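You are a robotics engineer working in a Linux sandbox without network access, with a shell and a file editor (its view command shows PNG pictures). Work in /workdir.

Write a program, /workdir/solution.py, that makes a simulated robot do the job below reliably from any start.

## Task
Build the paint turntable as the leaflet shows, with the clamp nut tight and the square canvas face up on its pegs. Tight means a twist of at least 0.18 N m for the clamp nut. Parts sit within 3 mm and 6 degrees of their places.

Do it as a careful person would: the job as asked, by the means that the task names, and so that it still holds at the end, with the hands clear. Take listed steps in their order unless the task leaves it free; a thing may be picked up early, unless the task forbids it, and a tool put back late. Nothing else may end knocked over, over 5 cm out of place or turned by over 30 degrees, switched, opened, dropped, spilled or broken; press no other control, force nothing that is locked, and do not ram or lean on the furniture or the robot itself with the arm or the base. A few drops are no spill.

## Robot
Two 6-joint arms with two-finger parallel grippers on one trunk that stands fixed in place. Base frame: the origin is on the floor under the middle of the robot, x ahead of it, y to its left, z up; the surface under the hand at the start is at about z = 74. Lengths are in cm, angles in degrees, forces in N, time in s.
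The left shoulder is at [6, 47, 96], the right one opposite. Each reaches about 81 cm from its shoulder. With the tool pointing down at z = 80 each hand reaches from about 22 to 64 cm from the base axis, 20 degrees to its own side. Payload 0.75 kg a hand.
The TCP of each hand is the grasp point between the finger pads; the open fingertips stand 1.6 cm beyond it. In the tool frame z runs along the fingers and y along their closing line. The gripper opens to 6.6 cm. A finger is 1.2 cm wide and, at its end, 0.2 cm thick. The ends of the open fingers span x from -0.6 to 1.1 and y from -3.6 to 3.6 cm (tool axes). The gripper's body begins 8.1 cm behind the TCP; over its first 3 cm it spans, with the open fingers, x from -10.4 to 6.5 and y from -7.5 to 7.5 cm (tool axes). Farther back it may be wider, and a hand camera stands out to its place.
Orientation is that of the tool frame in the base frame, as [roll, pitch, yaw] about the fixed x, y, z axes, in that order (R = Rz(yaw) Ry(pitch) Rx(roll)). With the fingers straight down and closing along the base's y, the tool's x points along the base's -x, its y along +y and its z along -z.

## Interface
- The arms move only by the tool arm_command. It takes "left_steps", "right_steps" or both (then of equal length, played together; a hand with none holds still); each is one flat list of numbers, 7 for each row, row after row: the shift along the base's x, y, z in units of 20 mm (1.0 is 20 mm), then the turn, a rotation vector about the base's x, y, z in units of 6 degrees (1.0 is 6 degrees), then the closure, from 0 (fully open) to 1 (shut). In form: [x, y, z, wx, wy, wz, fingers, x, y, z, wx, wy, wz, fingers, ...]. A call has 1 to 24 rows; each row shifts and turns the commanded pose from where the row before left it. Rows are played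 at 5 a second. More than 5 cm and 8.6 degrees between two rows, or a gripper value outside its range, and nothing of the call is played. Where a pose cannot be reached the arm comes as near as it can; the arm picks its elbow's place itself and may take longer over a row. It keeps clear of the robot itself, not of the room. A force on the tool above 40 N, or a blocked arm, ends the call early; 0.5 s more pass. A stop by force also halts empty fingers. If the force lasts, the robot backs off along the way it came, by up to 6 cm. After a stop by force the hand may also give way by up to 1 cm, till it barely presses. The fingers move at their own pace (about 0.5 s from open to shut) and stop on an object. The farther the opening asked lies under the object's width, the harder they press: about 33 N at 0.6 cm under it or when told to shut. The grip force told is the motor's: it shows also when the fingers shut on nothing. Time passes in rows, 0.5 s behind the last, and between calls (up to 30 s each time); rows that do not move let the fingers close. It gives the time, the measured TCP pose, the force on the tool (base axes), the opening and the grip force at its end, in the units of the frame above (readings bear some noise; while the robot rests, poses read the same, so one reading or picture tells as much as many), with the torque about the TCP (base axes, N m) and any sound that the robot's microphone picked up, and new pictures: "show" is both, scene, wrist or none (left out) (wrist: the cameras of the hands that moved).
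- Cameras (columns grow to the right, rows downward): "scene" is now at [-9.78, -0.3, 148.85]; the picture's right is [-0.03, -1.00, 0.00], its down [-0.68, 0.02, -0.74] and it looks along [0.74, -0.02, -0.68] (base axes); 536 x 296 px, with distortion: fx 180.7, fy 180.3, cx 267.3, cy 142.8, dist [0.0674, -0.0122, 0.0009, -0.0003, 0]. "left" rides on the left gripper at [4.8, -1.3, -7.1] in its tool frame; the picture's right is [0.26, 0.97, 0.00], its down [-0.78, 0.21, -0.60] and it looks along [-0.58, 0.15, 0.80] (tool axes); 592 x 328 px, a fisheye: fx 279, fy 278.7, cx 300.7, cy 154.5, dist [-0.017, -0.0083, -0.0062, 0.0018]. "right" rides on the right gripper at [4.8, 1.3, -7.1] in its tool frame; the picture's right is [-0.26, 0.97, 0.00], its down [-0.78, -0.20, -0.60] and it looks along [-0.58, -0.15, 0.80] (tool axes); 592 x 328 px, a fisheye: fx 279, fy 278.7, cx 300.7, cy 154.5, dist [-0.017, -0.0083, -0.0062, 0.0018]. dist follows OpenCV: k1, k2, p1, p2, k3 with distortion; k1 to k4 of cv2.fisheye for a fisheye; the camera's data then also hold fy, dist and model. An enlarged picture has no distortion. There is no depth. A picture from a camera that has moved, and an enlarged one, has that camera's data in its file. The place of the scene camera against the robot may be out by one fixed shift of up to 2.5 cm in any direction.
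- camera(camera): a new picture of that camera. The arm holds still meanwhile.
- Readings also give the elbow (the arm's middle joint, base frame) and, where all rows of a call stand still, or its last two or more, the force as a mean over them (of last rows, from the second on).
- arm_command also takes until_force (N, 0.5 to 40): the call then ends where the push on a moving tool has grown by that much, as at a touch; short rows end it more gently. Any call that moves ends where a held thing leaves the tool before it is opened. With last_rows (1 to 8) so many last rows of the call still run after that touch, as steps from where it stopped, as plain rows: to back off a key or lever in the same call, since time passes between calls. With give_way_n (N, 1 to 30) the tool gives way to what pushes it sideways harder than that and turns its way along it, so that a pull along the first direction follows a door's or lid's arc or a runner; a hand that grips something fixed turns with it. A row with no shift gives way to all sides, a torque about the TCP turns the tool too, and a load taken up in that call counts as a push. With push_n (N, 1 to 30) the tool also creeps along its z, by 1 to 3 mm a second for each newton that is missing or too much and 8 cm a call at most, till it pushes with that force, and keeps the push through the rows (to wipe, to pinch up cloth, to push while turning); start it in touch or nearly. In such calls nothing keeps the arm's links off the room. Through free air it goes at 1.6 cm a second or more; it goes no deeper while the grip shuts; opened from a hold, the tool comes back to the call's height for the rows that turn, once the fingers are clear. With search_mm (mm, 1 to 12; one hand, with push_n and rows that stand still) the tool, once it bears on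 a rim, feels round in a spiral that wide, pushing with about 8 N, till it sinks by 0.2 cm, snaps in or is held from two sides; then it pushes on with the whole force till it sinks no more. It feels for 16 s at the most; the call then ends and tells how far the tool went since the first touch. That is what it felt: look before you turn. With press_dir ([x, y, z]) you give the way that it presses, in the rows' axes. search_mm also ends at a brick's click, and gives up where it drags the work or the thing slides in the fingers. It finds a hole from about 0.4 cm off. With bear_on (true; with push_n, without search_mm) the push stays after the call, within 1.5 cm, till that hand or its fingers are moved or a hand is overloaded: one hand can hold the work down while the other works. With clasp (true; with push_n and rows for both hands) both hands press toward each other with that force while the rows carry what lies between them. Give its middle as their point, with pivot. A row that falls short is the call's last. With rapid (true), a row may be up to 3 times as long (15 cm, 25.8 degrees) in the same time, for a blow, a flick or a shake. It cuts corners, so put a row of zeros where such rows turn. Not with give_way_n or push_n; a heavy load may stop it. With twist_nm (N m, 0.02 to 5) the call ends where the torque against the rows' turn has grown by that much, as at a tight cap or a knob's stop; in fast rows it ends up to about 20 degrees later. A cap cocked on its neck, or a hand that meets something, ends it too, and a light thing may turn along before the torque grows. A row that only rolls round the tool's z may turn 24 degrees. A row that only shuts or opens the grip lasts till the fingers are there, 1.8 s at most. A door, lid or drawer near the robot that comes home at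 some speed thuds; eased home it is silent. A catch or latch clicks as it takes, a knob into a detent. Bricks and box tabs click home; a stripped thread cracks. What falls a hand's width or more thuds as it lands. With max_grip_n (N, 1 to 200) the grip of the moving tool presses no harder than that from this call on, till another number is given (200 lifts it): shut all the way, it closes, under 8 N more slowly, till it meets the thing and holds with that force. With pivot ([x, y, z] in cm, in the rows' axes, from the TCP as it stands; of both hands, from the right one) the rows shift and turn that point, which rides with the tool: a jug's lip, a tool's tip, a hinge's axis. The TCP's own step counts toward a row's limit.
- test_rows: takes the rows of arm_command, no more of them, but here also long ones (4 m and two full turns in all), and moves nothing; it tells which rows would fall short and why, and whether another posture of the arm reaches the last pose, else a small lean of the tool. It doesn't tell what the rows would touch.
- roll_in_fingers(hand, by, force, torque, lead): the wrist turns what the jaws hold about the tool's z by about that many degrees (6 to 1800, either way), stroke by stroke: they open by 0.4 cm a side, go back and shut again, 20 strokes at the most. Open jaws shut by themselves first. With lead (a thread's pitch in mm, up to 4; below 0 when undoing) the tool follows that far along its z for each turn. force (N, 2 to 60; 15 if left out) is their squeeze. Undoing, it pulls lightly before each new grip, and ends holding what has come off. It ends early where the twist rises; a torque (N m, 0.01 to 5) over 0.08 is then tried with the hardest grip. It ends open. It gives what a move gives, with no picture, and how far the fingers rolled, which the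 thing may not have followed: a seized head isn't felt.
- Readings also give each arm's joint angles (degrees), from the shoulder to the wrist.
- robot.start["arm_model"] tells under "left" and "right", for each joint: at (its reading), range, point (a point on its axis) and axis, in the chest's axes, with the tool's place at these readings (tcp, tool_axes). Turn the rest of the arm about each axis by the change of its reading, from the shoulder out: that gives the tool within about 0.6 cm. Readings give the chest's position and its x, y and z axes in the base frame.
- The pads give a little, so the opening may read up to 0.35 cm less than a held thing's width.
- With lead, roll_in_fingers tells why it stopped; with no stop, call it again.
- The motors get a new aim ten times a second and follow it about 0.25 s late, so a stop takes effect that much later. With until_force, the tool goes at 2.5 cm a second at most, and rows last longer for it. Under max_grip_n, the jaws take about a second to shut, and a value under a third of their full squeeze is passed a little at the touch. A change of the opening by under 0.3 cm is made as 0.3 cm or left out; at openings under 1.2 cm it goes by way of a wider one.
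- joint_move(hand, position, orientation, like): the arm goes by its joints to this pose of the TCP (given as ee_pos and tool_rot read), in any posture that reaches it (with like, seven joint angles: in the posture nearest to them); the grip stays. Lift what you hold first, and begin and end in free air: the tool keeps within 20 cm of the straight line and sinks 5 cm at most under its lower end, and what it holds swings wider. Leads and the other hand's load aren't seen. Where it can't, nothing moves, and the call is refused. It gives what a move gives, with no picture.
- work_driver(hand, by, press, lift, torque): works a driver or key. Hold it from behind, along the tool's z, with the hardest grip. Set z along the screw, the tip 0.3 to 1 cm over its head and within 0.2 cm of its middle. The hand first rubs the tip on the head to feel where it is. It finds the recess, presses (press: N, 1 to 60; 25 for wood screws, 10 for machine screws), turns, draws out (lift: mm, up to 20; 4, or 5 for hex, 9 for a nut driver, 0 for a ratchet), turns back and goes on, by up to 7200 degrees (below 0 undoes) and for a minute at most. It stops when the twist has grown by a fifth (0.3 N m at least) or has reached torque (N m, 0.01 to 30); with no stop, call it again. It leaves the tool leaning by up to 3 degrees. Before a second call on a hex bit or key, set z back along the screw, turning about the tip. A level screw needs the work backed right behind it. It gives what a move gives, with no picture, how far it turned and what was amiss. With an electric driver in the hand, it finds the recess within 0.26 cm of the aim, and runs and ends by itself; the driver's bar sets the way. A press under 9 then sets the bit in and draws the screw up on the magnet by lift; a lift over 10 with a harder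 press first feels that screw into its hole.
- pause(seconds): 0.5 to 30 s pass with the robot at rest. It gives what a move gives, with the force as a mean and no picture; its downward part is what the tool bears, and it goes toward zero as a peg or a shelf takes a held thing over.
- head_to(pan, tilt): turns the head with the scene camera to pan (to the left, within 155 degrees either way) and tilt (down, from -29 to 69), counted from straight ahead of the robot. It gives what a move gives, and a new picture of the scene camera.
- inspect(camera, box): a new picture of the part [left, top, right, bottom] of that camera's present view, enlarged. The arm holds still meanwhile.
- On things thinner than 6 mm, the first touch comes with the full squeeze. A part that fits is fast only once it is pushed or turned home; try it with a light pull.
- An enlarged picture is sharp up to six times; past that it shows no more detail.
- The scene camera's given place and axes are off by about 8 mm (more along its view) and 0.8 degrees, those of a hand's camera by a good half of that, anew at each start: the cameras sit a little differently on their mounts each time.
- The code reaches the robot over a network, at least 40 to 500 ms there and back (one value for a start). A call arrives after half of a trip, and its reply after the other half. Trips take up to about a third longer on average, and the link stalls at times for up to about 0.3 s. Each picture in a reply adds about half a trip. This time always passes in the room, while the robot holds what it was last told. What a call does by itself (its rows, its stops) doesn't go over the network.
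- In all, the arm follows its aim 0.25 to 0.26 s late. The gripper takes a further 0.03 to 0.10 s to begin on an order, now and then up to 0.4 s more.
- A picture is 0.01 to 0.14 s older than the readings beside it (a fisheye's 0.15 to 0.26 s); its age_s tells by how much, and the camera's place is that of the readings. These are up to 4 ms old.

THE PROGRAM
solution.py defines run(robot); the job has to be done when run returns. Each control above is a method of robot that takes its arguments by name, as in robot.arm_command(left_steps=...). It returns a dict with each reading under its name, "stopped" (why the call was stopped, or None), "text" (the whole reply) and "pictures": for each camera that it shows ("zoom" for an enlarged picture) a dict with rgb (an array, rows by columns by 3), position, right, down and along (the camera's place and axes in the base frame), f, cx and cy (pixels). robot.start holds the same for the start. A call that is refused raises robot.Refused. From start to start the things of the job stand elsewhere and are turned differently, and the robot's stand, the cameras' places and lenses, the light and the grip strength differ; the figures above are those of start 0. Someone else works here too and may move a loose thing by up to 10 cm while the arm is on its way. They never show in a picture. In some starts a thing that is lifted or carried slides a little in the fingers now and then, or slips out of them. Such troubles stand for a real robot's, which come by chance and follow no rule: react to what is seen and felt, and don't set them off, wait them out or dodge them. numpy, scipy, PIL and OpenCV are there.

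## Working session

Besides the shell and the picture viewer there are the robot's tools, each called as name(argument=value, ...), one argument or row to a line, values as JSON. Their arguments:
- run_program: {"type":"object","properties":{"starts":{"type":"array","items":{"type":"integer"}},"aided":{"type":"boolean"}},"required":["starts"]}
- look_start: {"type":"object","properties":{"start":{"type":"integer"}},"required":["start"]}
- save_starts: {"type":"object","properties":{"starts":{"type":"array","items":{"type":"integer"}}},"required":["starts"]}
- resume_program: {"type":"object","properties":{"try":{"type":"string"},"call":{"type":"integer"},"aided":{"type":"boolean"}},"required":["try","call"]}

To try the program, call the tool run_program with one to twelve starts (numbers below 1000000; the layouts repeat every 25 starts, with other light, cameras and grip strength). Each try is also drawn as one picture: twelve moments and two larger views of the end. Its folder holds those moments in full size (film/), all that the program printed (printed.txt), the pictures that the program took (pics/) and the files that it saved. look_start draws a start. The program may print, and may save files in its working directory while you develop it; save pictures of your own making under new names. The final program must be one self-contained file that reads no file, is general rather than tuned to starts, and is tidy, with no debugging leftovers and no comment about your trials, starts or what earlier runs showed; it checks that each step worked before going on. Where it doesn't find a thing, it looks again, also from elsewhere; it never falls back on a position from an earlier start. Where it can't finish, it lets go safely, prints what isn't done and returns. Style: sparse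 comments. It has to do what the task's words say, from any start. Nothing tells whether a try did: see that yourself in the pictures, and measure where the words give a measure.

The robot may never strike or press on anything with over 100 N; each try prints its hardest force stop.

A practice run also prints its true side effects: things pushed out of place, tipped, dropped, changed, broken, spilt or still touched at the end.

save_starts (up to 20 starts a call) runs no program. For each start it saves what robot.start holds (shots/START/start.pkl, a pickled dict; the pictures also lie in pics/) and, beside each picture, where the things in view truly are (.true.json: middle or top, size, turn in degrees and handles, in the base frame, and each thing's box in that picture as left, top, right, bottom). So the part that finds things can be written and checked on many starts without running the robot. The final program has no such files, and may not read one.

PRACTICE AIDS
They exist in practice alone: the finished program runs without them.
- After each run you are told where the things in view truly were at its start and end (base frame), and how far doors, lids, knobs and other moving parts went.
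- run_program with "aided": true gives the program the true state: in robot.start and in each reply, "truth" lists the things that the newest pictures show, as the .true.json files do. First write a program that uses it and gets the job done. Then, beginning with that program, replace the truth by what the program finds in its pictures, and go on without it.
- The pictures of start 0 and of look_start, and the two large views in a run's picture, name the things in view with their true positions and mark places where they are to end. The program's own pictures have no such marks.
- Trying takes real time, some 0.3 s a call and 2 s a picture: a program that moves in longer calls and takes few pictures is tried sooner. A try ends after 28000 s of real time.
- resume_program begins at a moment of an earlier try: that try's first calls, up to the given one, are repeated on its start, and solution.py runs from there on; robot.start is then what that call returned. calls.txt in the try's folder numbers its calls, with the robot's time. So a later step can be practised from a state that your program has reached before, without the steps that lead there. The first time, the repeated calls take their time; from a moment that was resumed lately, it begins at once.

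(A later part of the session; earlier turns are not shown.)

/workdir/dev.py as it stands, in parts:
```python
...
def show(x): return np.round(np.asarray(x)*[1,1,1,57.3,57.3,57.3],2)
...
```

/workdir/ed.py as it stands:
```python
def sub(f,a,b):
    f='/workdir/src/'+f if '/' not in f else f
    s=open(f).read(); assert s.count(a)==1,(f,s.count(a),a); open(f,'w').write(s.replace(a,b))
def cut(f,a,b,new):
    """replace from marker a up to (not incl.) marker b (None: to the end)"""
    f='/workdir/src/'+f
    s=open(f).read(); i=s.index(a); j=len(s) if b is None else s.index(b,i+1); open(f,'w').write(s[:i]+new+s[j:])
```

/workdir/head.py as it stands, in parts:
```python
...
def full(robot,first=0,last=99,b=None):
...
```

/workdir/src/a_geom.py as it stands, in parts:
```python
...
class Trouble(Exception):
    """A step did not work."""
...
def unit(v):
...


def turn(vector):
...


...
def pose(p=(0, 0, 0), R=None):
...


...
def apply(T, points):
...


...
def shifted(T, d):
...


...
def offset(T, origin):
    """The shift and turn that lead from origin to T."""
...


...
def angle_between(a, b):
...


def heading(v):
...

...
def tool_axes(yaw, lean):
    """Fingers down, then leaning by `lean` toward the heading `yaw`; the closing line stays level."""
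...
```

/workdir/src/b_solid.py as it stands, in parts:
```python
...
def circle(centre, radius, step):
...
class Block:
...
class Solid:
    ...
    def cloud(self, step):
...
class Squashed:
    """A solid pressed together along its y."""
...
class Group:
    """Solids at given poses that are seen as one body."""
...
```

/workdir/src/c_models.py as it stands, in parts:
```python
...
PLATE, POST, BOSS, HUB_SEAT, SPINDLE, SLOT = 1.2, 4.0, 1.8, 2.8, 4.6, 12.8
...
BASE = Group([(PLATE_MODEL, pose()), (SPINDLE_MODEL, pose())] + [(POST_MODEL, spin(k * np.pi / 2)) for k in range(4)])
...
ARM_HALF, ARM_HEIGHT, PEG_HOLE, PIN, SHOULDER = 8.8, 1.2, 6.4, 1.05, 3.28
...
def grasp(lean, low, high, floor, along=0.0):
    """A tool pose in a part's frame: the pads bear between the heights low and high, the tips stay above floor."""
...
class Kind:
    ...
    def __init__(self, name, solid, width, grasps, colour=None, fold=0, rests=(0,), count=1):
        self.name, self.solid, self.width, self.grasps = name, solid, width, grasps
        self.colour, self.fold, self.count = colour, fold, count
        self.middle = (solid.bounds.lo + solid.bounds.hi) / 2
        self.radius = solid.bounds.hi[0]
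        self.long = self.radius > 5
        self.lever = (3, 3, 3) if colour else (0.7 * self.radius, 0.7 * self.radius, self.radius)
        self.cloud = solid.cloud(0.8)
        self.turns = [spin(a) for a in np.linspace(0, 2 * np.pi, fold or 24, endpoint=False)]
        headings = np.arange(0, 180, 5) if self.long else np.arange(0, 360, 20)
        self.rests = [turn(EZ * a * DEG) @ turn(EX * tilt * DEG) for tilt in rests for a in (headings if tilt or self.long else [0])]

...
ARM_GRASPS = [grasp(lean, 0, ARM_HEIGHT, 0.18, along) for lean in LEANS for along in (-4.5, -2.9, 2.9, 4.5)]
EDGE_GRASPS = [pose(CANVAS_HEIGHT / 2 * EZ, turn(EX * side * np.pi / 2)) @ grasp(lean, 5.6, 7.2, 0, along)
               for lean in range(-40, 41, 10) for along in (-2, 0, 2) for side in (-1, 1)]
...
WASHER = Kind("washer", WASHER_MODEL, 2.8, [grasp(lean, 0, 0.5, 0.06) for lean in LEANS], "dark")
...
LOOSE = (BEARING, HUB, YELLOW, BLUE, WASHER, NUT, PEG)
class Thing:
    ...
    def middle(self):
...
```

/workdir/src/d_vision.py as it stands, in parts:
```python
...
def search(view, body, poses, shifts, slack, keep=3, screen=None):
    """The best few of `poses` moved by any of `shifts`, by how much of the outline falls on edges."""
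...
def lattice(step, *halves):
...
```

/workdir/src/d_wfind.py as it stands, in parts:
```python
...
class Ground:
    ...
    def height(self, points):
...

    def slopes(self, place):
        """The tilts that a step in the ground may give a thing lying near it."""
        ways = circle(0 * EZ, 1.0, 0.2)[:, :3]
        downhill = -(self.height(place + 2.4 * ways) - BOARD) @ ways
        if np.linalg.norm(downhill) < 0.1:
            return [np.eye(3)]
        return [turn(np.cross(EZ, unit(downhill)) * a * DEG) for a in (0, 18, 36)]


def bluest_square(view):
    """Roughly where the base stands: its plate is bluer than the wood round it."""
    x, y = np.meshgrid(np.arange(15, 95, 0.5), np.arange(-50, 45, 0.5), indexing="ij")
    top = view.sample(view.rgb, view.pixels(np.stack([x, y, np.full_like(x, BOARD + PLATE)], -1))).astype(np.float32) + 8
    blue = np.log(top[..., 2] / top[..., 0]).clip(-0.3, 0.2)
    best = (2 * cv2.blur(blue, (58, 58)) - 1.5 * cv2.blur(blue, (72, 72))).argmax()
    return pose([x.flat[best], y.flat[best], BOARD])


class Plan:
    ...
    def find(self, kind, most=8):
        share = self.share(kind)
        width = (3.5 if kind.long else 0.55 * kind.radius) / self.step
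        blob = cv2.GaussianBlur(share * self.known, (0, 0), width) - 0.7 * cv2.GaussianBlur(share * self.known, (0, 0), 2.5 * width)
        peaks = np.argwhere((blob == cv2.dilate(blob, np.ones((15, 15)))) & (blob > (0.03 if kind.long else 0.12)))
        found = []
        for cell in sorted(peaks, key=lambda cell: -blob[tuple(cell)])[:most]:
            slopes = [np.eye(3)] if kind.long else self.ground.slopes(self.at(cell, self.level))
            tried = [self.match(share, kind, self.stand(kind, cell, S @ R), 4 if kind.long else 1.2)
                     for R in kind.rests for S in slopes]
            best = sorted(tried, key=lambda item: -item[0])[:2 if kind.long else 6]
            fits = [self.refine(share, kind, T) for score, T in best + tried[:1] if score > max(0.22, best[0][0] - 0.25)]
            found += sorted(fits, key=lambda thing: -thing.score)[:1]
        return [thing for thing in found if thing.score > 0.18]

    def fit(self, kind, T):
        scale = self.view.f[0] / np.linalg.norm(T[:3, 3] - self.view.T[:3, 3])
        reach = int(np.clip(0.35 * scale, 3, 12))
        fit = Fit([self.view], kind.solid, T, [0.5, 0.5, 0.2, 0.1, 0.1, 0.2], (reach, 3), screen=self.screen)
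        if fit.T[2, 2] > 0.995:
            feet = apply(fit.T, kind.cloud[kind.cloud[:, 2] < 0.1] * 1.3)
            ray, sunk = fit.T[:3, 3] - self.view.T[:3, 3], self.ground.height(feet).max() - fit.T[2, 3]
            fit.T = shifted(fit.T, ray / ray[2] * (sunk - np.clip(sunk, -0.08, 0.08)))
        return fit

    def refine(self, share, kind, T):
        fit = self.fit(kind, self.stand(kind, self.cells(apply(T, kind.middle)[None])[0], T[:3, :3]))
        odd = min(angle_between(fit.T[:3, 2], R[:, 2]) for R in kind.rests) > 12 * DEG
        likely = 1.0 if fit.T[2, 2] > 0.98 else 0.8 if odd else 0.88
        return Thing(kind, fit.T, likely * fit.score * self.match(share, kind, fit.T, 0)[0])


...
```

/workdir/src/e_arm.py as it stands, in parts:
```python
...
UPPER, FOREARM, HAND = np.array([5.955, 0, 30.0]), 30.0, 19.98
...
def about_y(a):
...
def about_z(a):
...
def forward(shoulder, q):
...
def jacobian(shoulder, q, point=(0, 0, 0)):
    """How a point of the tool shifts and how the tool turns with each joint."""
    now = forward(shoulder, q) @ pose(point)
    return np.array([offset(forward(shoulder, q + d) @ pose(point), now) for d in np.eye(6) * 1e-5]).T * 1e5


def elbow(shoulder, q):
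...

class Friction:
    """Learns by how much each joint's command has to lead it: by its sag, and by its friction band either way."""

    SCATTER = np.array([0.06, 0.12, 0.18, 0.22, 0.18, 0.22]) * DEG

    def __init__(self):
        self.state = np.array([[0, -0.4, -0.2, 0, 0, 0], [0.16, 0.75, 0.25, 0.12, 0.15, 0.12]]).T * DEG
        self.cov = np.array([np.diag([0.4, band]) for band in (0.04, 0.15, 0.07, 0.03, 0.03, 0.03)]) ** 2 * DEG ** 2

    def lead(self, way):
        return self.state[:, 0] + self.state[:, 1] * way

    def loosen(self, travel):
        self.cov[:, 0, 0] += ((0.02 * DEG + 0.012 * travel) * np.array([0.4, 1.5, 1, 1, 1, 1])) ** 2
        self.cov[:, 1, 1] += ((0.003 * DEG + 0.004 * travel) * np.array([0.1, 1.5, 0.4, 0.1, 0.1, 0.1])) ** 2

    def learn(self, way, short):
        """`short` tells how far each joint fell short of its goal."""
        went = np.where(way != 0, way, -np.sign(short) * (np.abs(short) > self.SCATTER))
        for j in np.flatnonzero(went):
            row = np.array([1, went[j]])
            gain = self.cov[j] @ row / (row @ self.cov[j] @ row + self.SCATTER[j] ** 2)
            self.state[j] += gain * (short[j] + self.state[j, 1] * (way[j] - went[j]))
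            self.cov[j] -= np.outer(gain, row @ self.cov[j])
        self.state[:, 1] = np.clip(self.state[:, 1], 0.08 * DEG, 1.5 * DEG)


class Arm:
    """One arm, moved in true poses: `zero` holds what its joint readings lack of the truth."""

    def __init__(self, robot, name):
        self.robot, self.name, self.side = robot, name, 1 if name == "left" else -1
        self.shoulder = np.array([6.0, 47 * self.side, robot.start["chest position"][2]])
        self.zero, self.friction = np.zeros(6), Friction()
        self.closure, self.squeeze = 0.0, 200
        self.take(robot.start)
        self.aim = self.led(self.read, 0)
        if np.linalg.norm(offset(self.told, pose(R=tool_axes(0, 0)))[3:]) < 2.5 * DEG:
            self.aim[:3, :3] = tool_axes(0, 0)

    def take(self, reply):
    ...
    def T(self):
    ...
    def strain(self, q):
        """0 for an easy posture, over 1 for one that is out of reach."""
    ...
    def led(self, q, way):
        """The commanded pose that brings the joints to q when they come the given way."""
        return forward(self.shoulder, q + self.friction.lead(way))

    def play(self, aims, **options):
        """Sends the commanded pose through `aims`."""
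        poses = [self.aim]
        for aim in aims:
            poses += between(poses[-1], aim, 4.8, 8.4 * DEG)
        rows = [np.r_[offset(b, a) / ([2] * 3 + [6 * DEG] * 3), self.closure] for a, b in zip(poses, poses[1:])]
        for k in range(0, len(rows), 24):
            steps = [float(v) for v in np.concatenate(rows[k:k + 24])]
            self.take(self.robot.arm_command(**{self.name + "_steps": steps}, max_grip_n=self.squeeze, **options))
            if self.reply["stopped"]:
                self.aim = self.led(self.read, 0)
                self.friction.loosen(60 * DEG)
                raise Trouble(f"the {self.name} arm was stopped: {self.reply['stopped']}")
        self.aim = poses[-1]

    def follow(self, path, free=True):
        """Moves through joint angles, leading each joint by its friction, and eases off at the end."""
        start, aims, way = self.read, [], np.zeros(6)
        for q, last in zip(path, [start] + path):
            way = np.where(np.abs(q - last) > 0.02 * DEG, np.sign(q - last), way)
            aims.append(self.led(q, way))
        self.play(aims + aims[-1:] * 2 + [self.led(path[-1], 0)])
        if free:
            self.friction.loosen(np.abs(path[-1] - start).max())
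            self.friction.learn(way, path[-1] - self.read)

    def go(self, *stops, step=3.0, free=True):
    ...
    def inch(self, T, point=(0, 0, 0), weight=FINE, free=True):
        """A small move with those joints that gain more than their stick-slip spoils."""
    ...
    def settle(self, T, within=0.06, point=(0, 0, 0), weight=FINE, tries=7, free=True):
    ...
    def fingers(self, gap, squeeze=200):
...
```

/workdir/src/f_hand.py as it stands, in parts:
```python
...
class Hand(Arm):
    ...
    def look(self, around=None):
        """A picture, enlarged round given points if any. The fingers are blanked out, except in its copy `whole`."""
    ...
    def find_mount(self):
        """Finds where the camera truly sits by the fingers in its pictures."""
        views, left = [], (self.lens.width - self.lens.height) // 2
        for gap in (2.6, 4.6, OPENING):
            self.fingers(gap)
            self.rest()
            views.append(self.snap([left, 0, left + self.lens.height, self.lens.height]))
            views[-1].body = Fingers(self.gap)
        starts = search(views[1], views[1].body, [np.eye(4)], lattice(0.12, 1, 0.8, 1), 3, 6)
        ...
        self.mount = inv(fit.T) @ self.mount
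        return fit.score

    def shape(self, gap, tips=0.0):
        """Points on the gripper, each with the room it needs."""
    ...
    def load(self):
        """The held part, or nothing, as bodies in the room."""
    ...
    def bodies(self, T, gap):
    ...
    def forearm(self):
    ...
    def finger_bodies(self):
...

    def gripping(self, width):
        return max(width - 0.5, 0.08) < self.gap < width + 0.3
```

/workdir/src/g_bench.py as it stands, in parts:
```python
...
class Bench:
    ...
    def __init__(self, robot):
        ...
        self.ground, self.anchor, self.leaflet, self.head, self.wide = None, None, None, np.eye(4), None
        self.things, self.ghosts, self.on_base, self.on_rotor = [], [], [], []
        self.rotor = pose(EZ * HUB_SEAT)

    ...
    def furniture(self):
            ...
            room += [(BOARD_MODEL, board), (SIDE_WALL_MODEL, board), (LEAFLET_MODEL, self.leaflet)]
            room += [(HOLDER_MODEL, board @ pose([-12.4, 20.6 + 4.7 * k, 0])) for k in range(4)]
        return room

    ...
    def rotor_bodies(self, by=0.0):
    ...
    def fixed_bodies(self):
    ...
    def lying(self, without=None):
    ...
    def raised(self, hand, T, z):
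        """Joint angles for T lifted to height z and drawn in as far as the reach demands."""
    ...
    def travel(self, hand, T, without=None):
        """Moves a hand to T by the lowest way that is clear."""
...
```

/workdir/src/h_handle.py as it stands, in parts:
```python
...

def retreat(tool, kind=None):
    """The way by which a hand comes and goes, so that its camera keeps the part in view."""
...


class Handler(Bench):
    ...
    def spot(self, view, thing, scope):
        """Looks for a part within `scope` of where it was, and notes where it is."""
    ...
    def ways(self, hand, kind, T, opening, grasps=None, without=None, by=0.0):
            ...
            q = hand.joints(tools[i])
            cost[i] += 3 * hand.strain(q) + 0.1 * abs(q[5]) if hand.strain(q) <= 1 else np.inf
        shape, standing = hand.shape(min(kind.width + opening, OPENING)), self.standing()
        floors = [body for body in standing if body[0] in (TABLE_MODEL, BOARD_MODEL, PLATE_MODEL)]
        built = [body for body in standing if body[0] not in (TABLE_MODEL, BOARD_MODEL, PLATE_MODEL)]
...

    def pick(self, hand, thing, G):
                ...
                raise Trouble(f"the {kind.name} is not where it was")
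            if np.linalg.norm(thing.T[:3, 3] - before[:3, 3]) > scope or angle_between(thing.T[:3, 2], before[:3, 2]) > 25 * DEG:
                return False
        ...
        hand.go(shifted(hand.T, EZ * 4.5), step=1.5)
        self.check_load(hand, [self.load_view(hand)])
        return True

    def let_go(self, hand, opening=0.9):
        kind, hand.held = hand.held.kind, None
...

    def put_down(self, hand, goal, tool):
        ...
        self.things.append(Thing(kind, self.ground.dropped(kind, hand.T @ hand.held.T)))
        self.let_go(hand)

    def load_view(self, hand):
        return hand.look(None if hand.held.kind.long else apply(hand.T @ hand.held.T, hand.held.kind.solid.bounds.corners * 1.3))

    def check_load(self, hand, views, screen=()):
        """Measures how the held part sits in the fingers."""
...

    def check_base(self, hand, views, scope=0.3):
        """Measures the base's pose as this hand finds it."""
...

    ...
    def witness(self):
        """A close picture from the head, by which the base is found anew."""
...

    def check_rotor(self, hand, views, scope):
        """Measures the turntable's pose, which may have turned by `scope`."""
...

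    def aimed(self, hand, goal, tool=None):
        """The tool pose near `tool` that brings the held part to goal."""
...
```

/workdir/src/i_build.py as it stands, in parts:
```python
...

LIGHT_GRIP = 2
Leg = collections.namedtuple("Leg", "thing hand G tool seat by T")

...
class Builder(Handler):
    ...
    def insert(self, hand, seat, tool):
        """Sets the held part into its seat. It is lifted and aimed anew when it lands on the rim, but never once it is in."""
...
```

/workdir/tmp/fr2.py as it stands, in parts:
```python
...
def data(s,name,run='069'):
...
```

```bash
cd /workdir
grep -n -i -A14 "checkpoint s5" runs/067_start4/printed.txt | cut -c1-230 | head -60; for s in 1 2 4 6 12; do echo == $s; grep -E "Setback|STOP|SOUND|DONE|Error" runs/067_start$s/printed.txt | cut -c1-170 | head -14; done
```

```text
75:## checkpoint s5 call 339 clock 574.3
76-leg clamp nut left lean 34 [-0.46  0.    2.05] True 0.0 [50.72 -4.04 81.93]
77-   spot 342 clamp nut True 0.65[31.77 24.55 74.82] 0.3s
78-   spot 342 peg True 0.59[32.67 16.43 74.82] 0.4s
79-   spot 344 clamp nut True 0.57[31.92 24.09 74.82] 0.3s
80-Setback: the fingers missed the clamp nut
81-witness 0.72 2098 [ 0.03  0.01  0.   -0.   -0.   -0.  ]
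82-   survey peg[50.9 24.5 77. ]0.67 peg[32.9 16.4 76.1]0.66 clam[31.6 25.4 75.5]0.63 peg[64.7 21.3 77. ]0.62 peg[48.2 37.3 77. ]0.61 6.5s
83-leg clamp nut left lean 34 [-0.46  0.    2.05] True 0.0 [50.78 -3.76 81.89]
84-   spot 361 clamp nut True 0.76[32.2  26.2  74.82] 0.3s
85-   spot 361 peg True 0.31[32.51 16.05 73.92] 1.0s
86-   spot 364 clamp nut True 0.55[31.69 25.12 74.82] 0.3s
87-   STOP 367 stopped in row 1 (left hand): the force on the tool passed its limit at 41 N (the readings are from after the stop); the commanded pose is now the measured one
88-Setback: the left arm was stopped: stopped in row 1 (left hand): the force on the tool passed its limit at 41 N (the readings are from after the stop); the commanded pose is now the measured one
89-witness 0.72 2082 [ 0.05 -0.01  0.   -0.   -0.   -0.  ]
== 1
   STOP 543 stopped in row 5 (right hand): the held thing left the tool; the commanded pose is now the measured one
Setback: the right arm was stopped: stopped in row 5 (right hand): the held thing left the tool; the commanded pose is now the measured one
Setback: the right arm cannot reach that far
DONE [0, 1, 2, 3, 4, 5, 6, 7, 8, 9, 10] calls 865 clock 1483.1 real 2609 cpu 160 mem 681
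== 2
Setback: the blue arm is out of reach
Setback: the blue arm is out of reach
Setback: the blue arm is out of reach
Setback: the blue arm is out of reach
Setback: the blue arm is out of reach
Setback: the blue arm is out of reach
DONE [0, 1, 2, 3] calls 338 clock 513.7 real 641 cpu 81 mem 523
== 4
Setback: the thrust bearing is not where it was
Setback: the fingers missed the clamp nut
   STOP 367 stopped in row 1 (left hand): the force on the tool passed its limit at 41 N (the readings are from after the stop); the commanded pose is now the measured on
Setback: the left arm was stopped: stopped in row 1 (left hand): the force on the tool passed its limit at 41 N (the readings are from after the stop); the commanded pose
Setback: the fingers missed the clamp nut
Setback: the fingers missed the clamp nut
   STOP 424 stopped in row 1 (left hand): the force on the tool passed its limit at 43 N (the readings are from after the stop); the commanded pose is now the measured on
Setback: the left arm was stopped: stopped in row 1 (left hand): the force on the tool passed its limit at 43 N (the readings are from after the stop); the commanded pose
Setback: the fingers missed the clamp nut
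DONE [0, 1, 2, 3, 4, 5] calls 449 clock 806.1 real 994 cpu 104 mem 690
== 6
Setback: the left arm cannot reach that far
DONE [0, 1, 2, 3, 4, 5, 6, 7, 8, 9, 10, 11, 12, 13] calls 866 clock 1508.7 real 2539 cpu 156 mem 704
== 12
   STOP 62 stopped in row 3 (left hand): the force on the tool passed its limit at 52 N (the readings are from after the stop); the commanded pose is now the measured one
Setback: the left arm was stopped: stopped in row 3 (left hand): the force on the tool passed its limit at 52 N (the readings are from after the stop); the commanded pose
   STOP 79 stopped in row 3 (left hand): the force on the tool passed its limit at 42 N (the readings are from after the stop); the commanded pose is now the measured one
Setback: the left arm was stopped: stopped in row 3 (left hand): the force on the tool passed its limit at 42 N (the readings are from after the stop); the commanded pose
   STOP 97 stopped in row 4 (left hand): the force on the tool passed its limit at 40 N (the readings are from after the stop); the commanded pose is now the measured one
Setback: the left arm was stopped: stopped in row 4 (left hand): the force on the tool passed its limit at 40 N (the readings are from after the stop); the commanded pose
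   STOP 120 stopped in row 1 (left hand): the force on the tool passed its limit at 57 N (the readings are from after the stop); the commanded pose is now the measured on
Setback: the left arm was stopped: stopped in row 1 (left hand): the force on the tool passed its limit at 57 N (the readings are from after the stop); the commanded pose
   STOP 139 stopped in row 3 (left hand): the force on the tool passed its limit at 45 N (the readings are from after the stop); the commanded pose is now the measured on
Setback: the left arm was stopped: stopped in row 3 (left hand): the force on the tool passed its limit at 45 N (the readings are from after the stop); the commanded pose
   STOP 159 stopped in row 3 (left hand): the force on the tool passed its limit at 43 N (the readings are from after the stop); the commanded pose is now the measured on
Setback: the left arm was stopped: stopped in row 3 (left hand): the force on the tool passed its limit at 43 N (the readings are from after the stop); the commanded pose
DONE [] calls 159 clock 299.2 real 383 cpu 97 mem 392
```

```bash
cd /workdir; grep -n -B8 -A8 "STOP 543" runs/067_start1/printed.txt | cut -c1-200; grep -n "^leg" runs/067_start1/printed.txt | cut -c1-100; grep -n -B3 -A3 "Setback" runs/067_start6/printed.txt | cut -c1-200; sed -n 130,142p runs/067_start0/calls.txt
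```

```text
114- * 515  peg [-0.39 -0.01  2.93 -0.91 -0.33 -0.02] 0.68 gap 2.24 [([39.9, -5.6, 85.4], -156.0, 1)]
115- * 519  peg [0.03 0.1  1.58 0.14 0.44 0.01] 0.70 gap 2.24 [([40.3, -5.6, 84.0], -156.0, 1)]
116- * 527  peg [ 0.01  0.01  0.32 -1.08 -0.13 -0.02] 0.71 gap 2.24 [([40.3, -5.5, 82.8], -157.0, 1)]
117-   sight_part 531 peg h -0.09 tilt 1.2 score 0.67[([40.3, -5.6, 82.4], -157.0, 0)] 2.3s
118-leg peg right lean 27 [-0.33  0.    3.29] True 0.0 [ 51.31 -12.02  80.46]
119-   spot 535 peg True 0.80[34.06 10.53 74.88] 0.5s
120-   spot 535 peg True 0.75[28.3  13.13 74.82] 0.3s
121-   spot 537 peg True 0.76[34.07 10.45 74.96] 0.3s
122:   STOP 543 stopped in row 5 (right hand): the held thing left the tool; the commanded pose is now the measured one
123-Setback: the right arm was stopped: stopped in row 5 (right hand): the held thing left the tool; the commanded pose is now the measured one
124-witness 0.72 2065 [-0.01 -0.03  0.    0.    0.   -0.  ]
125-   survey peg[33.8 10.  77. ]0.64 peg[54.1 35.  77. ]0.56 peg[28.1 13.5 76.1]0.55 5.5s
126-leg peg left lean 34 [-0.46  0.    3.23] True 0.0 [49.2  -3.15 80.48]
127-   spot 556 peg True 0.79[53.62 34.73 74.94] 0.5s
128-   spot 558 peg True 0.74[53.69 34.7  74.98] 0.4s
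129- * 566  peg [-0.65 -0.58  3.1  -1.06 -0.97 -0.02] 0.72 gap 2.24 [([40.3, -5.6, 82.4], -157.0, 0), ([48.5, -4.1, 85.7], -57.0, 1)]
130- * 570  peg [-0.01  0.04  1.34 -0.6  -0.5  -0.  ] 0.70 gap 2.24 [([40.3, -5.6, 82.4], -157.0, 0), ([49.3, -3.6, 83.8], -57.0, 1)]
4:leg thrust bearing left lean 26 [-0.36  0.    2.02] False 0.0 [40.22  1.89 76.1 ]
8:leg thrust bearing right lean 18 [-0.2   0.    2.01] True 0.0 [45.78 -8.58 76.7 ]
21:leg hub left lean 34 [-0.4   0.    3.12] True 0.0 [45.87 -8.72 77.73]
30:leg yellow arm left lean 26 [-4.84  0.    2.02] True 0.0 [46.02 -8.66 80.3 ]
39:leg blue arm left lean 26 [-4.84  0.    2.02] True 90.0 [45.91 -8.6  80.26]
41:leg blue arm left lean 26 [-4.84  0.    2.02] True 0.0 [45.94 -8.75 80.3 ]
53:leg washer left lean 22 [0.59 0.   1.75] False 0.0 [35.45 -3.14 76.1 ]
57:leg washer right lean 2 [0.12 0.   1.78] True 0.0 [45.96 -8.62 81.51]
66:leg clamp nut left lean 22 [0.49 0.   1.94] False 0.0 [35.46 -3.15 76.1 ]
69:leg clamp nut right lean 2 [0.1  0.   1.97] True 0.0 [46.01 -8.68 81.96]
110:leg peg left lean 26 [-0.33  0.    3.29] True 0.0 [40.41 -5.18 80.46]
118:leg peg right lean 27 [-0.33  0.    3.29] True 0.0 [ 51.31 -12.02  80.46]
126:leg peg left lean 34 [-0.46  0.    3.23] True 0.0 [49.2  -3.15 80.48]
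133:leg peg right lean 26 [-0.33  0.    3.29] True 0.0 [ 51.47 -11.81  80.39]
141:leg peg left lean 26 [-0.33  0.    3.29] True -90.0 [40.58 -5.58 80.52]
143:leg peg left lean 26 [-0.33  0.    3.29] True 0.0 [40.46 -5.23 80.48]
160:leg canvas right lean 81 [ 2.11 -7.4   0.83] True 0.0 [45.84 -8.62 84.51]
175:leg wall right lean 17 [-3.01  0.   11.11] True 0.0 [58.57 -8.54 78.68]
188:leg wall right lean 19 [-3.15  0.   11.09] True 0.0 [45.69  4.19 78.68]
29- * 166  yellow arm [-0.14 -0.24  5.04 -0.67 -0.28  0.94] 0.46 gap 2.55 [([46.0, -4.6, 85.9], 116.0, 30)]
30- * 175  yellow arm [-0.11  0.21  1.54 -0.72 -0.37 -0.94] 0.62 gap 2.55 [([46.0, -4.2, 82.4], 115.0, 30)]
31- * 192  yellow arm [  0.09  -0.08   1.78 -18.4   -9.19   2.19] 0.57 gap 2.55 [([46.0, -3.9, 82.5], 116.0, 39)]
32:Setback: the left arm cannot reach that far
33-witness 0.76 2309 [ 0.   -0.01  0.   -0.   -0.    0.  ]
34-   survey wash[53.6 38.7 75.1]0.80 peg[27.5 35.7 76.1]0.73 yell[40.7 25.2 75.5]0.72 peg[47.1 15.4 77. ]0.72 clam[45.2 27.4 75.6]0.70 peg[49.  32.7 77. ]0.65 blue[56.3 26.4 75.5]0.64 peg[27.3 18.8 7
35-leg yellow arm left lean 18 [-4.68  0.    2.01] True 0.0 [45.51 -3.76 80.22]
130 245.5 s camera
131 245.8 s inspect
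132 252.8 s arm_command
133 257.4 s arm_command
134 257.6 s inspect
135 260.0 s arm_command
136 261.6 s arm_command
137 263.1 s arm_command
138 265.2 s arm_command
139 265.4 s inspect
140 271.2 s arm_command
141 272.4 s pause
142 273.9 s arm_command
```

```bash
cd /workdir; sed -n 22,42p runs/067_start6/printed.txt | cut -c1-200; python - <<'EOF'
import json,glob
for s in range(20):
    t=json.load(open(glob.glob(f'shots/{s}/pics/*scene*.true.json')[0]))
    t=t if isinstance(t,list) else t.get('things',t)
    print(s,[(x['name'][-6:],x['centre'],x.get('yaw'),x.get('tilt')) for x in t if (x.get('tilt',0)>3 and 'wall' not in x['name'] and 'square' not in x['name']) or 'arm' in x['name']])
EOF
ls runs/067_start6/dbg_1[56]*
```

```text
   sight_part 154 hub h 0.07 tilt 0.1 score 0.65[([45.8, -4.0, 80.3], -154.0, 0)] 1.8s
## checkpoint s2 call 155 clock 259.6
leg yellow arm left lean 18 [-4.68  0.    2.01] True 0.0 [45.56 -3.76 80.38]
   spot 157 yellow arm True 0.64[62.62 31.2  74.98] 0.3s
   spot 157 washer False 0.80[53.53 38.71 74.89] 0.0s
   spot 157 blue arm False 0.65[56.27 26.45 74.85] 0.3s
   spot 159 yellow arm True 0.68[62.58 31.75 74.98] 0.3s
 * 166  yellow arm [-0.14 -0.24  5.04 -0.67 -0.28  0.94] 0.46 gap 2.55 [([46.0, -4.6, 85.9], 116.0, 30)]
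 * 175  yellow arm [-0.11  0.21  1.54 -0.72 -0.37 -0.94] 0.62 gap 2.55 [([46.0, -4.2, 82.4], 115.0, 30)]
 * 192  yellow arm [  0.09  -0.08   1.78 -18.4   -9.19   2.19] 0.57 gap 2.55 [([46.0, -3.9, 82.5], 116.0, 39)]
Setback: the left arm cannot reach that far
witness 0.76 2309 [ 0.   -0.01  0.   -0.   -0.    0.  ]
   survey wash[53.6 38.7 75.1]0.80 peg[27.5 35.7 76.1]0.73 yell[40.7 25.2 75.5]0.72 peg[47.1 15.4 77. ]0.72 clam[45.2 27.4 75.6]0.70 peg[49.  32.7 77. ]0.65 blue[56.3 26.4 75.5]0.64 peg[27.3 18.8 77. 
leg yellow arm left lean 18 [-4.68  0.    2.01] True 0.0 [45.51 -3.76 80.22]
   spot 212 yellow arm True 0.89[40.3  25.79 74.98] 0.3s
   spot 212 clamp nut False 0.70[45.23 27.41 74.98] 0.1s
   spot 212 peg False 0.65[48.96 32.7  74.83] 0.1s
   spot 214 yellow arm True 0.73[40.29 25.82 74.98] 0.2s
 * 222  yellow arm [-0.06  0.01  3.87  0.68 -1.74 -0.68] 0.58 gap 2.32 [([45.6, -3.9, 84.8], -66.0, 1)]
 * 235  yellow arm [-0.07 -0.17  1.68 -0.43 -0.44  0.59] 0.62 gap 2.32 [([45.6, -4.0, 82.5], -65.0, 2)]
 * 252  yellow arm [-0.04 -0.    0.16 -0.89  0.48 -0.14] 0.78 gap 2.32 [([45.8, -3.9, 81.0], -64.0, 1)]
0 [('le arm', [51.3, 28.6, 75.5], -80.0, 0), ('le arm', [56.8, 26.0, 75.5], -90.0, 0), ('mp nut', [63.6, 27.0, 75.2], 63.0, 24)]
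1 [('le arm', [49.8, 21.0, 75.5], -90.0, 0), ('le arm', [44.6, 34.4, 75.4], 94.0, 5), ('mp nut', [28.3, 35.6, 75.3], -15.0, 25)]
2 [('le arm', [59.8, 29.8, 75.5], -74.0, 0), ('le arm', [68.6, 23.9, 75.5], 96.0, 0), ('washer', [38.3, 38.5, 74.9], -24.0, 29), ('mp nut', [38.3, 26.5, 75.4], 154.0, 30)]
3 [('le arm', [43.0, 21.5, 75.5], 108.0, 0), ('le arm', [54.5, 32.8, 75.5], -115.0, 0), ('washer', [23.0, 12.8, 74.8], -106.0, 25), ('as peg', [39.7, 43.4, 75.1], 169.0, 90)]
4 [('le arm', [54.8, 26.0, 75.5], -90.0, 0), ('le arm', [63.7, 33.1, 75.5], -66.0, 0)]
5 [('le arm', [59.8, 21.0, 75.5], -90.0, 0), ('le arm', [69.1, 26.0, 75.5], 97.0, 0)]
6 [('earing', [30.5, 41.1, 75.0], 23.0, 20), ('le hub', [42.7, 43.2, 76.5], 12.0, 65), ('le arm', [63.5, 30.5, 75.2], 91.0, 28), ('le arm', [56.8, 26.0, 75.5], -90.0, 0)]
7 [('earing', [28.5, 39.2, 75.3], -114.0, 34), ('le hub', [50.0, 43.7, 76.5], -111.0, 65), ('le arm', [41.7, 14.4, 75.5], 174.0, 0), ('le arm', [56.9, 28.1, 75.5], 22.0, 0)]
8 [('le arm', [54.8, 26.0, 75.5], -90.0, 0), ('le arm', [60.5, 24.2, 75.5], 87.0, 0)]
9 [('earing', [55.1, 40.4, 75.2], -101.0, 30), ('le arm', [54.8, 26.0, 75.5], -90.0, 0), ('le arm', [62.4, 36.4, 75.5], 85.0, 0)]
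10 [('earing', [63.4, 8.0, 75.1], -11.0, 26), ('le arm', [62.3, 22.0, 75.5], -101.0, 0), ('le arm', [54.0, 11.0, 75.5], 69.0, 0)]
11 [('le hub', [66.8, 31.2, 76.4], 26.0, 66), ('le arm', [49.8, 26.0, 75.5], -90.0, 0), ('le arm', [53.8, 13.7, 75.5], 4.0, 0), ('mp nut', [46.5, 40.6, 75.3], 77.0, 28)]
12 [('le arm', [54.8, 26.0, 75.5], -90.0, 0), ('le arm', [61.1, 27.4, 75.5], 76.0, 0), ('as peg', [42.1, 39.3, 76.0], -52.0, 90), ('as peg', [35.7, 28.2, 76.0], 119.0, 90)]
13 [('le arm', [68.1, 26.6, 75.4], -96.0, 24), ('le arm', [49.5, 26.0, 75.5], -3.0, 0)]
14 [('le arm', [54.8, 26.0, 75.5], -90.0, 0), ('le arm', [49.8, 36.3, 75.5], 82.0, 0), ('washer', [33.1, 17.0, 74.8], -27.0, 27), ('mp nut', [36.2, 40.8, 75.2], -58.0, 24)]
15 [('earing', [49.7, 35.9, 75.1], 119.0, 22), ('le arm', [63.1, 17.5, 75.4], -81.0, 19), ('le arm', [57.2, 23.4, 75.5], 92.0, 0), ('mp nut', [28.3, 12.3, 75.4], -137.0, 30)]
16 [('le arm', [49.8, 26.0, 75.5], -90.0, 0), ('le arm', [60.0, 22.1, 75.5], -71.0, 0), ('as peg', [50.3, 48.9, 75.1], 151.0, 90)]
17 [('le arm', [49.8, 21.0, 75.5], -90.0, 0), ('le arm', [63.9, 9.0, 75.1], -92.0, 29), ('as peg', [32.7, 44.1, 75.1], 171.0, 90)]
18 [('le arm', [51.8, 31.3, 75.5], -86.0, 0), ('le arm', [56.8, 26.0, 75.5], -90.0, 0), ('washer', [62.9, 18.5, 75.1], -69.0, 41)]
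19 [('le arm', [57.4, 41.1, 75.3], -25.0, 9), ('le arm', [61.8, 26.0, 75.5], -90.0, 0), ('as peg', [30.6, 29.8, 75.2], -172.0, 90)]
runs/067_start6/dbg_150_.jpg
runs/067_start6/dbg_154_sight.jpg
runs/067_start6/dbg_166_.jpg
```

```bash
cd /workdir; cp -r src tmp/src_067; python - <<'EOF'
from ed import *
cut('e_arm.py','class Friction:','class Arm:','''class Friction:
    """Learns by how many degrees the command has to lead each joint.

    The state holds the command's lasting offset (6) and passing twist (3), and for each joint a passing bias,
    its sag per N m of weight, and its friction band either way, at rest and per N m.
    """

    PASSING = np.array([0.22, 0.22, 0.22, 0.06, 0.15, 0.15, 0.15, 0.15, 0.15])
    SCATTER = np.array([0.07, 0.11, 0.18, 0.22, 0.2, 0.22])

    def __init__(self, shoulder):
        self.shoulder = shoulder
        sag, band, loaded = [0, 0.15, 0.08, 0.26, 0.54, 0], [0.06, 0.39, 0.24, 0.08, 0.12, 0.08], [0, 0.055, 0.025, 0, 0.1, 0]
        self.state = np.r_[np.zeros(15), sag, band, loaded]
        self.cov = np.diag(np.r_[np.full(6, 0.4), self.PASSING, 0.15 * self.state[15:]] ** 2)

    def terms(self, q, way):
        weight = 0.125 * jacobian(self.shoulder, q, -14 * EZ)[2]
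        weight[1] -= 0.09 * (about_y(q[1]) @ UPPER)[0]
        J = jacobian(self.shoulder, q)
        back = np.linalg.solve(J.T @ J + 1e-3 * np.eye(6), J.T)
        twist = back[:, 3:] @ forward(self.shoulder, q)[:3, :3]
        way = np.diag(np.broadcast_to(way, 6))
        return np.hstack([back[:, :3] / DEG, twist, twist, np.eye(6), np.diag(weight), way, way * np.abs(weight)])

    def lead(self, q, way):
        return self.terms(q, way) @ self.state * DEG

    def fade(self, travel):
        kept = np.ones(len(self.state))
        kept[6:15] = np.exp(-np.repeat([0.23, 0.04], [3, 6]) - 0.1 * travel / DEG)
        self.state, self.cov = self.state * kept, self.cov * np.outer(kept, kept)
        self.cov[6:15, 6:15] += np.diag((1 - kept[6:15] ** 2) * self.PASSING ** 2)

    def lose_track(self):
        self.cov[:6, :6] += 0.6 ** 2 * np.eye(6)

    def learn(self, q, way, short):
        """`short` tells how far each joint fell short of its goal q. What falls far short counts for little."""
        short = short / DEG
        went = np.where(way != 0, way, -np.sign(short) * (np.abs(short) > self.SCATTER))
        rows, used = self.terms(q, went), went != 0
        surprise = (short + (self.terms(q, way) - rows) @ self.state)[used]
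        spread = rows[used] @ self.cov @ rows[used].T + np.diag(self.SCATTER[used] ** 2)
        spread += np.diag(np.maximum(surprise ** 2 / 6 - np.diag(spread), 0))
        gain = self.cov @ rows[used].T @ np.linalg.inv(spread)
        self.state, self.cov = self.state + gain @ surprise, self.cov - gain @ rows[used] @ self.cov


''')
sub('e_arm.py',"self.zero, self.friction = np.zeros(6), Friction()","self.zero, self.friction = np.zeros(6), Friction(self.shoulder)")
sub('e_arm.py','''        if np.linalg.norm(offset(self.told, pose(R=tool_axes(0, 0)))[3:]) < 2.5 * DEG:
            self.aim[:3, :3] = tool_axes(0, 0)
''','')
sub('e_arm.py',"q + self.friction.lead(way))","q + self.friction.lead(q, way))")
sub('e_arm.py',"self.friction.loosen(60 * DEG)","self.friction.lose_track()")
sub('e_arm.py','''        self.play(aims + aims[-1:] * 2 + [self.led(path[-1], 0)])
        if free:
            self.friction.loosen(np.abs(path[-1] - start).max())
            self.friction.learn(way, path[-1] - self.read)
''','''        self.play(aims + aims[-1:] * 2 + [self.led(path[-1], 0)])
        if free:
            self.friction.learn(path[-1], way, path[-1] - self.read)
''')
sub('e_arm.py','''        start, aims, way = self.read, [], np.zeros(6)
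        for q, last in zip(path, [start] + path):
''','''        aims, way = [], np.zeros(6)
        self.friction.fade(np.abs(np.array(path) - self.read).max())
        for q, last in zip(path, [self.read] + path):
''')
sub('e_arm.py','''    now = forward(shoulder, q) @ pose(point)
    return np.array([offset(forward(shoulder, q + d) @ pose(point), now) for d in np.eye(6) * 1e-5]).T * 1e5
''','''    T, waist = forward(shoulder, q), about_z(q[0])
    fore = waist @ about_y(q[1] + q[2]) @ about_z(q[3])
    axes = np.array([EZ, waist[:, 1], waist[:, 1], fore[:, 2], fore[:, 1], T[:3, 2]])
    centres = [shoulder, shoulder, elbow(shoulder, q)] + [apply(T, -HAND * EZ)] * 3
    return np.vstack([np.cross(axes, apply(T, point) - centres).T, axes.T])
''')
sub('g_bench.py',"pose([-12.4, 20.6 + 4.7 * k, 0])","pose([-12.5, 23.5 + 5.5 * k, 0])")
EOF
python - <<'EOF'
import sys; sys.path.insert(0,'/workdir'); sys.path.insert(0,'/workdir/tmp')
from fr2 import *
sh=np.array([6,47,96.]); q=np.array([.3,.4,1.2,.3,.8,-.5]); p=(.2,0,1.7)
now=forward(sh,q)@pose(p); N=np.array([offset(forward(sh,q+d)@pose(p),now) for d in np.eye(6)*1e-6]).T*1e6
print(np.abs(N-jacobian(sh,q,p)).max())
E=[];B=[]
for s in (0,1,2):
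  for n in ('left','right'):
    D=data(s,n); F=Friction(D[0]['sh'])
    for i,r in enumerate(D):
        q=r['path'][-1]; F.fade(np.abs(r['path']-r['q0']).max())
        short=(r['push']-r['q1'])-F.lead(q,r['way'])
        mv=((r['q1']-r['q0'])*r['way']>0.05*DEG)
        short=np.where(mv,short,np.where(r['way']!=0,np.where(short*r['way']>0,short,0),r['q0']-r['q1']))
        if i>1: E.append(jacobian(r['sh'],q)@np.where(r['way']!=0,short,0)); B.append(r['big'])
        F.learn(q,r['way'],short)
E=np.array(E);B=np.array(B)
print(show(np.sqrt((E[~B]**2).mean(0))),np.abs(E[~B,:3]).max(0),show(np.sqrt((E[B]**2).mean(0))),F.state)
F.learn(q,np.zeros(6),np.zeros(6))
EOF
```

```text
2.946635700240563e-05
[0.05 0.05 0.12 0.15 0.16 0.15] [0.21 0.18 0.58] [0.13 0.1  0.15 0.14 0.17 0.15] [-0.01  0.05 -0.38  0.03  0.13  0.18  0.03  0.03 -0.03 -0.   -0.25 -0.06 -0.04  0.18 -0.02  0.    0.15  0.08  0.26  0.54  0.    0.06  0.39  0.24  0.08  0.12  0.08  0.    0.05  0.02  0.    0.1   0.  ]
```

```bash
cd /workdir; cat tmp/det.py | head -40; ls tmp/*.pkl; ls runs/067_start6/pics | sed -n 60,100p | tr '\n' ' '; cat runs/067_start6/pics/$(ls runs/067_start6/pics | grep left.json | sed -n 5p)
```

```text
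import sys,time; sys.path.insert(0,'/workdir'); sys.path.insert(0,'/workdir/tmp')
from obst import *
ims=[]
for s in (3,7,11,16,19,1):
    V,B,tr=load(s); v=V[2]; g=Ground(B); t=time.time()
    P=Plan(v,apply(B,[1,27,0]),np.array([24,28]),g,Group([(PLATFORM_MODEL,pose())]+[(POST_MODEL,B@spin(k*np.pi/2)) for k in range(4)])); found=sum([P.find(k) for k in LOOSE],[]); kept=sort_out(found)
    im=draw(v,None,None,1.5); print(s,round(time.time()-t,1),len(kept))
    for th in kept:
        t=min(tr,key=lambda t:np.linalg.norm(t['centre']-th.middle)); draw(v,th.kind.solid,th.T,1.5,im=im)
        if th.score<0.4 or np.linalg.norm(t['centre']-th.middle)>.5 or abs(angle_between(th.T[:3,2],EZ)/DEG-t['tilt'])>10: print('   %s %.2f d=%.1f tilt %d/%d'%(th.kind.name,th.score,np.linalg.norm(t['centre']-th.middle),angle_between(th.T[:3,2],EZ)/DEG,t['tilt']),'' if th.kind.name.split()[-1] in t['name'] else 'WRONG',end=';')
    print('\n   others',[(th.kind.name[-6:],round(float(th.score),2)) for th in found if th not in kept and th.score>.3])
    ims.append(im)
mont(ims,'tmp/m.png',2,1)
tmp/bobs.pkl
tmp/bobs2.pkl
tmp/bobs3.pkl
tmp/err0.pkl
tmp/err1.pkl
tmp/err3.pkl
tmp/err4.pkl
tmp/fobs.pkl
tmp/gripper.pkl
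tmp/leafT.pkl
tmp/sv1.pkl
tmp/sv11.pkl
tmp/sv16.pkl
tmp/sv19.pkl
tmp/sv3.pkl
tmp/sv7.pkl
076_zoom.png 081_zoom.json 081_zoom.png 085_left.json 085_left.png 086_zoom.json 086_zoom.png 089_left.json 089_left.png 090_zoom.json 090_zoom.png 097_left.json 097_left.png 098_zoom.json 098_zoom.png 102_left.json 102_left.png 103_zoom.json 103_zoom.png 107_right.json 107_right.png 108_zoom.json 108_zoom.png 142_right.json 142_right.png 143_zoom.json 143_zoom.png 147_left.json 147_left.png 148_zoom.json 148_zoom.png 150_zoom.json 150_zoom.png 155_zoom.json 155_zoom.png 158_left.json 158_left.png 159_zoom.json 159_zoom.png 163_left.json 163_left.png {"position": [14.59, 21.15, 105.09], "right": [0.5432, 0.828, -0.1395], "down": [0.4239, -0.127, 0.8968], "along": [0.7247, -0.5462, -0.42], "f": 279.0, "cx": 300.7, "cy": 154.5, "fy": 278.7, "dist": [-0.017, -0.0083, -0.0062, 0.0018], "model": "fisheye", "age_s": 0.168}
```

```bash
cd /workdir; python - <<'EOF'
from ed import *
# ---- vision
cut('d_wfind.py','    def slopes(self, place):','def bluest_square','''    def slopes(self, place):
        """The tilts that a step in the ground may give a thing lying near it."""
        ways = circle(0 * EZ, 1.0, 0.2)[:, :3]
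        downhill = -(self.height(place + 2.4 * ways) - BOARD) @ ways
        if np.linalg.norm(downhill) < 0.1:
            return [np.eye(3)]
        return [turn(np.cross(EZ, unit(downhill)) * a * DEG) for a in (0, 18, 36)]

    def landed(self, T, ray):
        """A level part moved along a line of sight to the nearest ground that can carry its middle."""
        ways = [ray / ray[2] * (z - T[2, 3]) for z in (TABLE, BOARD, BOARD + PLATE)]
        ways = [way for way in ways if abs(way[2]) < 1.5
                and np.isclose(self.height(T[:3, 3] + way + lattice(0.5, 0.5, 0.5, 0)), T[2, 3] + way[2]).any()]
        way = min(ways or [0 * ray], key=np.linalg.norm)
        return shifted(T, way * (1 - 0.08 / max(abs(way[2]), 0.08)))


''')
cut('d_wfind.py','''            feet = apply(fit.T''','''        return fit

    def refine''','''            fit.T = self.ground.landed(fit.T, fit.T[:3, 3] - self.view.T[:3, 3])
''')
sub('d_wfind.py','''            fits = [self.refine(share''','''            if kind.long and len(self.ground.slopes(best[0][1][:3, 3])) > 1:
                best += [(best[0][0], best[0][1] @ pose(R=turn(EX * roll * DEG))) for roll in (-25, 25)]
            fits = [self.refine(share''')
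sub('d_wfind.py','''0.8 if odd else 0.88''','''0.8 if odd and not kind.long else 0.9''')
# ---- models
sub('c_models.py','''EDGE_GRASPS = [''','''

def crooked_grasp(lean, along, roll, yaw, bite):
    """A grip that is rolled and turned against an arm's sides and reaches `bite` past the edge that it meets."""
    centre = pose([along, 0, ARM_HEIGHT / 2])
    edge = ARM_HEIGHT / 2 * (1 + np.cos(roll * DEG)) - 1.2 * abs(np.sin(roll * DEG))
    askew = centre @ pose(R=turn(EX * roll * DEG) @ turn(EZ * yaw * DEG)) @ inv(centre)
    cost = abs(roll) / 20 + abs(yaw) / 20 + abs(along) / 6 + 0.5 / bite
    return cost, askew @ grasp(lean, edge - bite, edge, edge - bite, along)


CROOKED_GRASPS = [crooked_grasp(*values) for values in itertools.product(
    (-20, 0, 20, 34, 46), (-7.6, -4.2, 4.2, 7.6), (-27, -13, 0, 13, 27), (-20, -10, 0, 10, 20), (0.2, 0.4, 0.8))]
EDGE_GRASPS = [''')
sub('c_models.py','''        self.cloud = solid.cloud(0.8)
''','''        self.cloud = solid.cloud(0.8)
        self.feet = np.outer([-1, 1], EX) * self.radius * (width < 1)
''')
sub('f_hand.py',"return max(width - 0.5, 0.08) < self.gap < width + 0.3","return max(width - 0.5, 0.08) < self.gap < width + 0.9")
# ---- handling
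sub('g_bench.py',"self.things, self.ghosts, self.on_base, self.on_rotor = [], [], [], []","self.things, self.ghosts, self.on_base, self.on_rotor, self.blunders = [], [], [], [], []")
sub('h_handle.py','''            cost[i] += 3 * hand.strain(q) + 0.1 * abs(q[5]) if hand.strain(q) <= 1 else np.inf
''','''            cost[i] += 3 * hand.strain(q) + 0.1 * abs(q[5]) if hand.strain(q) <= 1 else np.inf
            cost[i] += sum(2 for B in self.blunders if np.linalg.norm(offset(tools[i], B) / np.repeat([3, 25 * DEG], 3)) < 1)
''')
cut('h_handle.py','''            if np.linalg.norm(thing.T[:3, 3] - before[:3, 3]) > scope''','''    def let_go(''','''            if np.linalg.norm(thing.T[:3, 3] - before[:3, 3]) > scope or angle_between(thing.T[:3, 2], before[:3, 2]) > 0.2 + 0.07 * scope:
                return False
            for other in self.things:
                if scope > 2 and other is not thing and other.kind in LOOSE and np.linalg.norm(other.middle - thing.middle) < 12:
                    self.spot(wide, other, 1.5)
        tool = thing.T @ inv(before) @ tool
        hand.go(shifted(tool, 0.1 * EZ), step=1.2)
        hand.settle(tool, 0.15, weight=(1, 1, 1.5, 1, 1, 1), tries=5)
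        if hand.T[2, 3] < tool[2, 3] + 0.45:
            hand.fingers(0, SOFT_GRIP)
        if hand.closure < 1 or not hand.gripping(kind.width):
            self.blunders.append(tool)
            hand.fingers(kind.width + opening)
            hand.go(shifted(hand.T, retreat(tool, kind) * 6), step=1.5)
            raise Trouble(f"the fingers missed the {kind.name}")
        hand.fingers(0)
        self.things.remove(thing)
        hand.held = Thing(kind, inv(G))
        self.lift(hand, 4.5)
        self.check_load(hand, [self.load_view(hand)], askew=30 * DEG * hand.crooked())
        return True

    def lift(self, hand, by):
        hand.follow([self.raised(hand, hand.T, hand.T[2, 3] + z) for z in np.arange(1.5, by + 0.1, 1.5)])

''')
sub('h_handle.py','''def retreat(tool''','''SOFT_GRIP, LIGHT_GRIP = 9, 2


def retreat(tool''')
sub('i_build.py','''LIGHT_GRIP = 2
''','')
cut('h_handle.py','''    def check_load(''','''    def check_base(''','''    def check_load(self, hand, views, screen=(), aside=0.04, askew=0.0):
        """Measures how the held part sits in the fingers; it may be off their middle by `aside` and their faces by `askew`."""
        kind, T, views = hand.held.kind, hand.T @ hand.held.T, [view.whole for view in views]
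        if not hand.gripping(kind.width):
            hand.held = None
            raise Trouble(f"the {kind.name} slipped out of the fingers")
        screen = Group(hand.finger_bodies() + list(screen))
        body = Squashed(kind.solid, min((hand.gap + 0.18) / kind.width, 1)) if kind is WASHER else kind.solid
        pad = hand.T @ pose([0.2, 0, 1.1])
        starts = [pad @ pose(R=turn(way)) @ inv(pad) @ T for way in lattice(8 * DEG, askew, 17 * DEG, askew)]
        shifts = lattice(0.2 if askew else 0.1, 0.7, aside, 0.7) @ pad[:3, :3].T
        starts = [T] + search(views[0], body, starts, shifts, int(views[0].f[0] / 150) + 1, 3, screen)
        sigma = play(pad, T, [0.4, aside, 0.4, 0.025 + askew, 0.2, 0.025 + askew])
        fit = max((Fit(views, body, S, sigma, (int(views[0].f[0] / 70) + 4, 4), T, screen) for S in starts), key=lambda f: f.score)
        hand.held = Thing(kind, inv(hand.T) @ fit.T, fit.score)
        self.last_view = views[-1]
        return fit.score

''')
sub('f_hand.py','''    def gripping(self, width):''','''    def crooked(self):
        """Whether the fingers hold a loose part by its edges instead of its sides."""
        kind, closing = self.held.kind, self.held.T[1, :3]
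        return kind in LOOSE and (self.gap > kind.width + 0.02 or np.hypot(closing[0] * kind.long, closing[2]) > 0.12)

    def gripping(self, width):''')
sub('h_handle.py','''        self.check_load(hand, [self.load_view(hand)])
        tool = self.aimed(hand, goal)''','''        self.check_load(hand, [self.load_view(hand)], askew=7 * DEG * hand.crooked())
        tool = self.aimed(hand, goal)''')
sub('h_handle.py','''        self.let_go(hand)

    def load_view''','''        self.let_go(hand, 0.9 + hand.crooked())

    def load_view''')
sub('h_handle.py','''    def check_rotor(''','''    def witnesses(self):
        """Close pictures from the head and from the left hand, both placed by the base that they show."""
        place, right = apply(self.anchor, [-9, 33, 24]), self.right
        if np.linalg.norm(self.left.T[:3, 3] - place) > 3:
            self.left.closure = 0.0
            self.travel(self.left, pose(place, tool_axes(heading(self.anchor[:3, 3] - place), 15 * DEG)))
        views = [self.witness()]
        view = self.left.look(apply(self.anchor, Block((-14, -14, 0), (14, 14, 13)).corners))
        view.whole, view.screen = view, Group(right.bodies(right.T, right.gap) + [right.forearm()])
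        screen = Group(right.load() + self.rotor_bodies() + self.fixed_bodies()[len(BASE.members):] + self.lying())
        starts = search(view, BASE, [self.anchor], lattice(0.2, 0.8, 0.8, 0.8), 2, 3, screen)
        fit = max((Fit([view], BASE, T, [0.4] * 3 + [0.008] * 3, (6, 3, 3), self.anchor, screen) for T in starts), key=lambda f: f.score)
        print('left sees %.2f' % fit.score, fit.count, offset(fit.T, self.anchor))
        view.T = self.anchor @ inv(fit.T) @ view.T
        return views + [view] * bool(fit.score > 0.4)

    def check_rotor(''')
EOF
```

```text
(no output)
```

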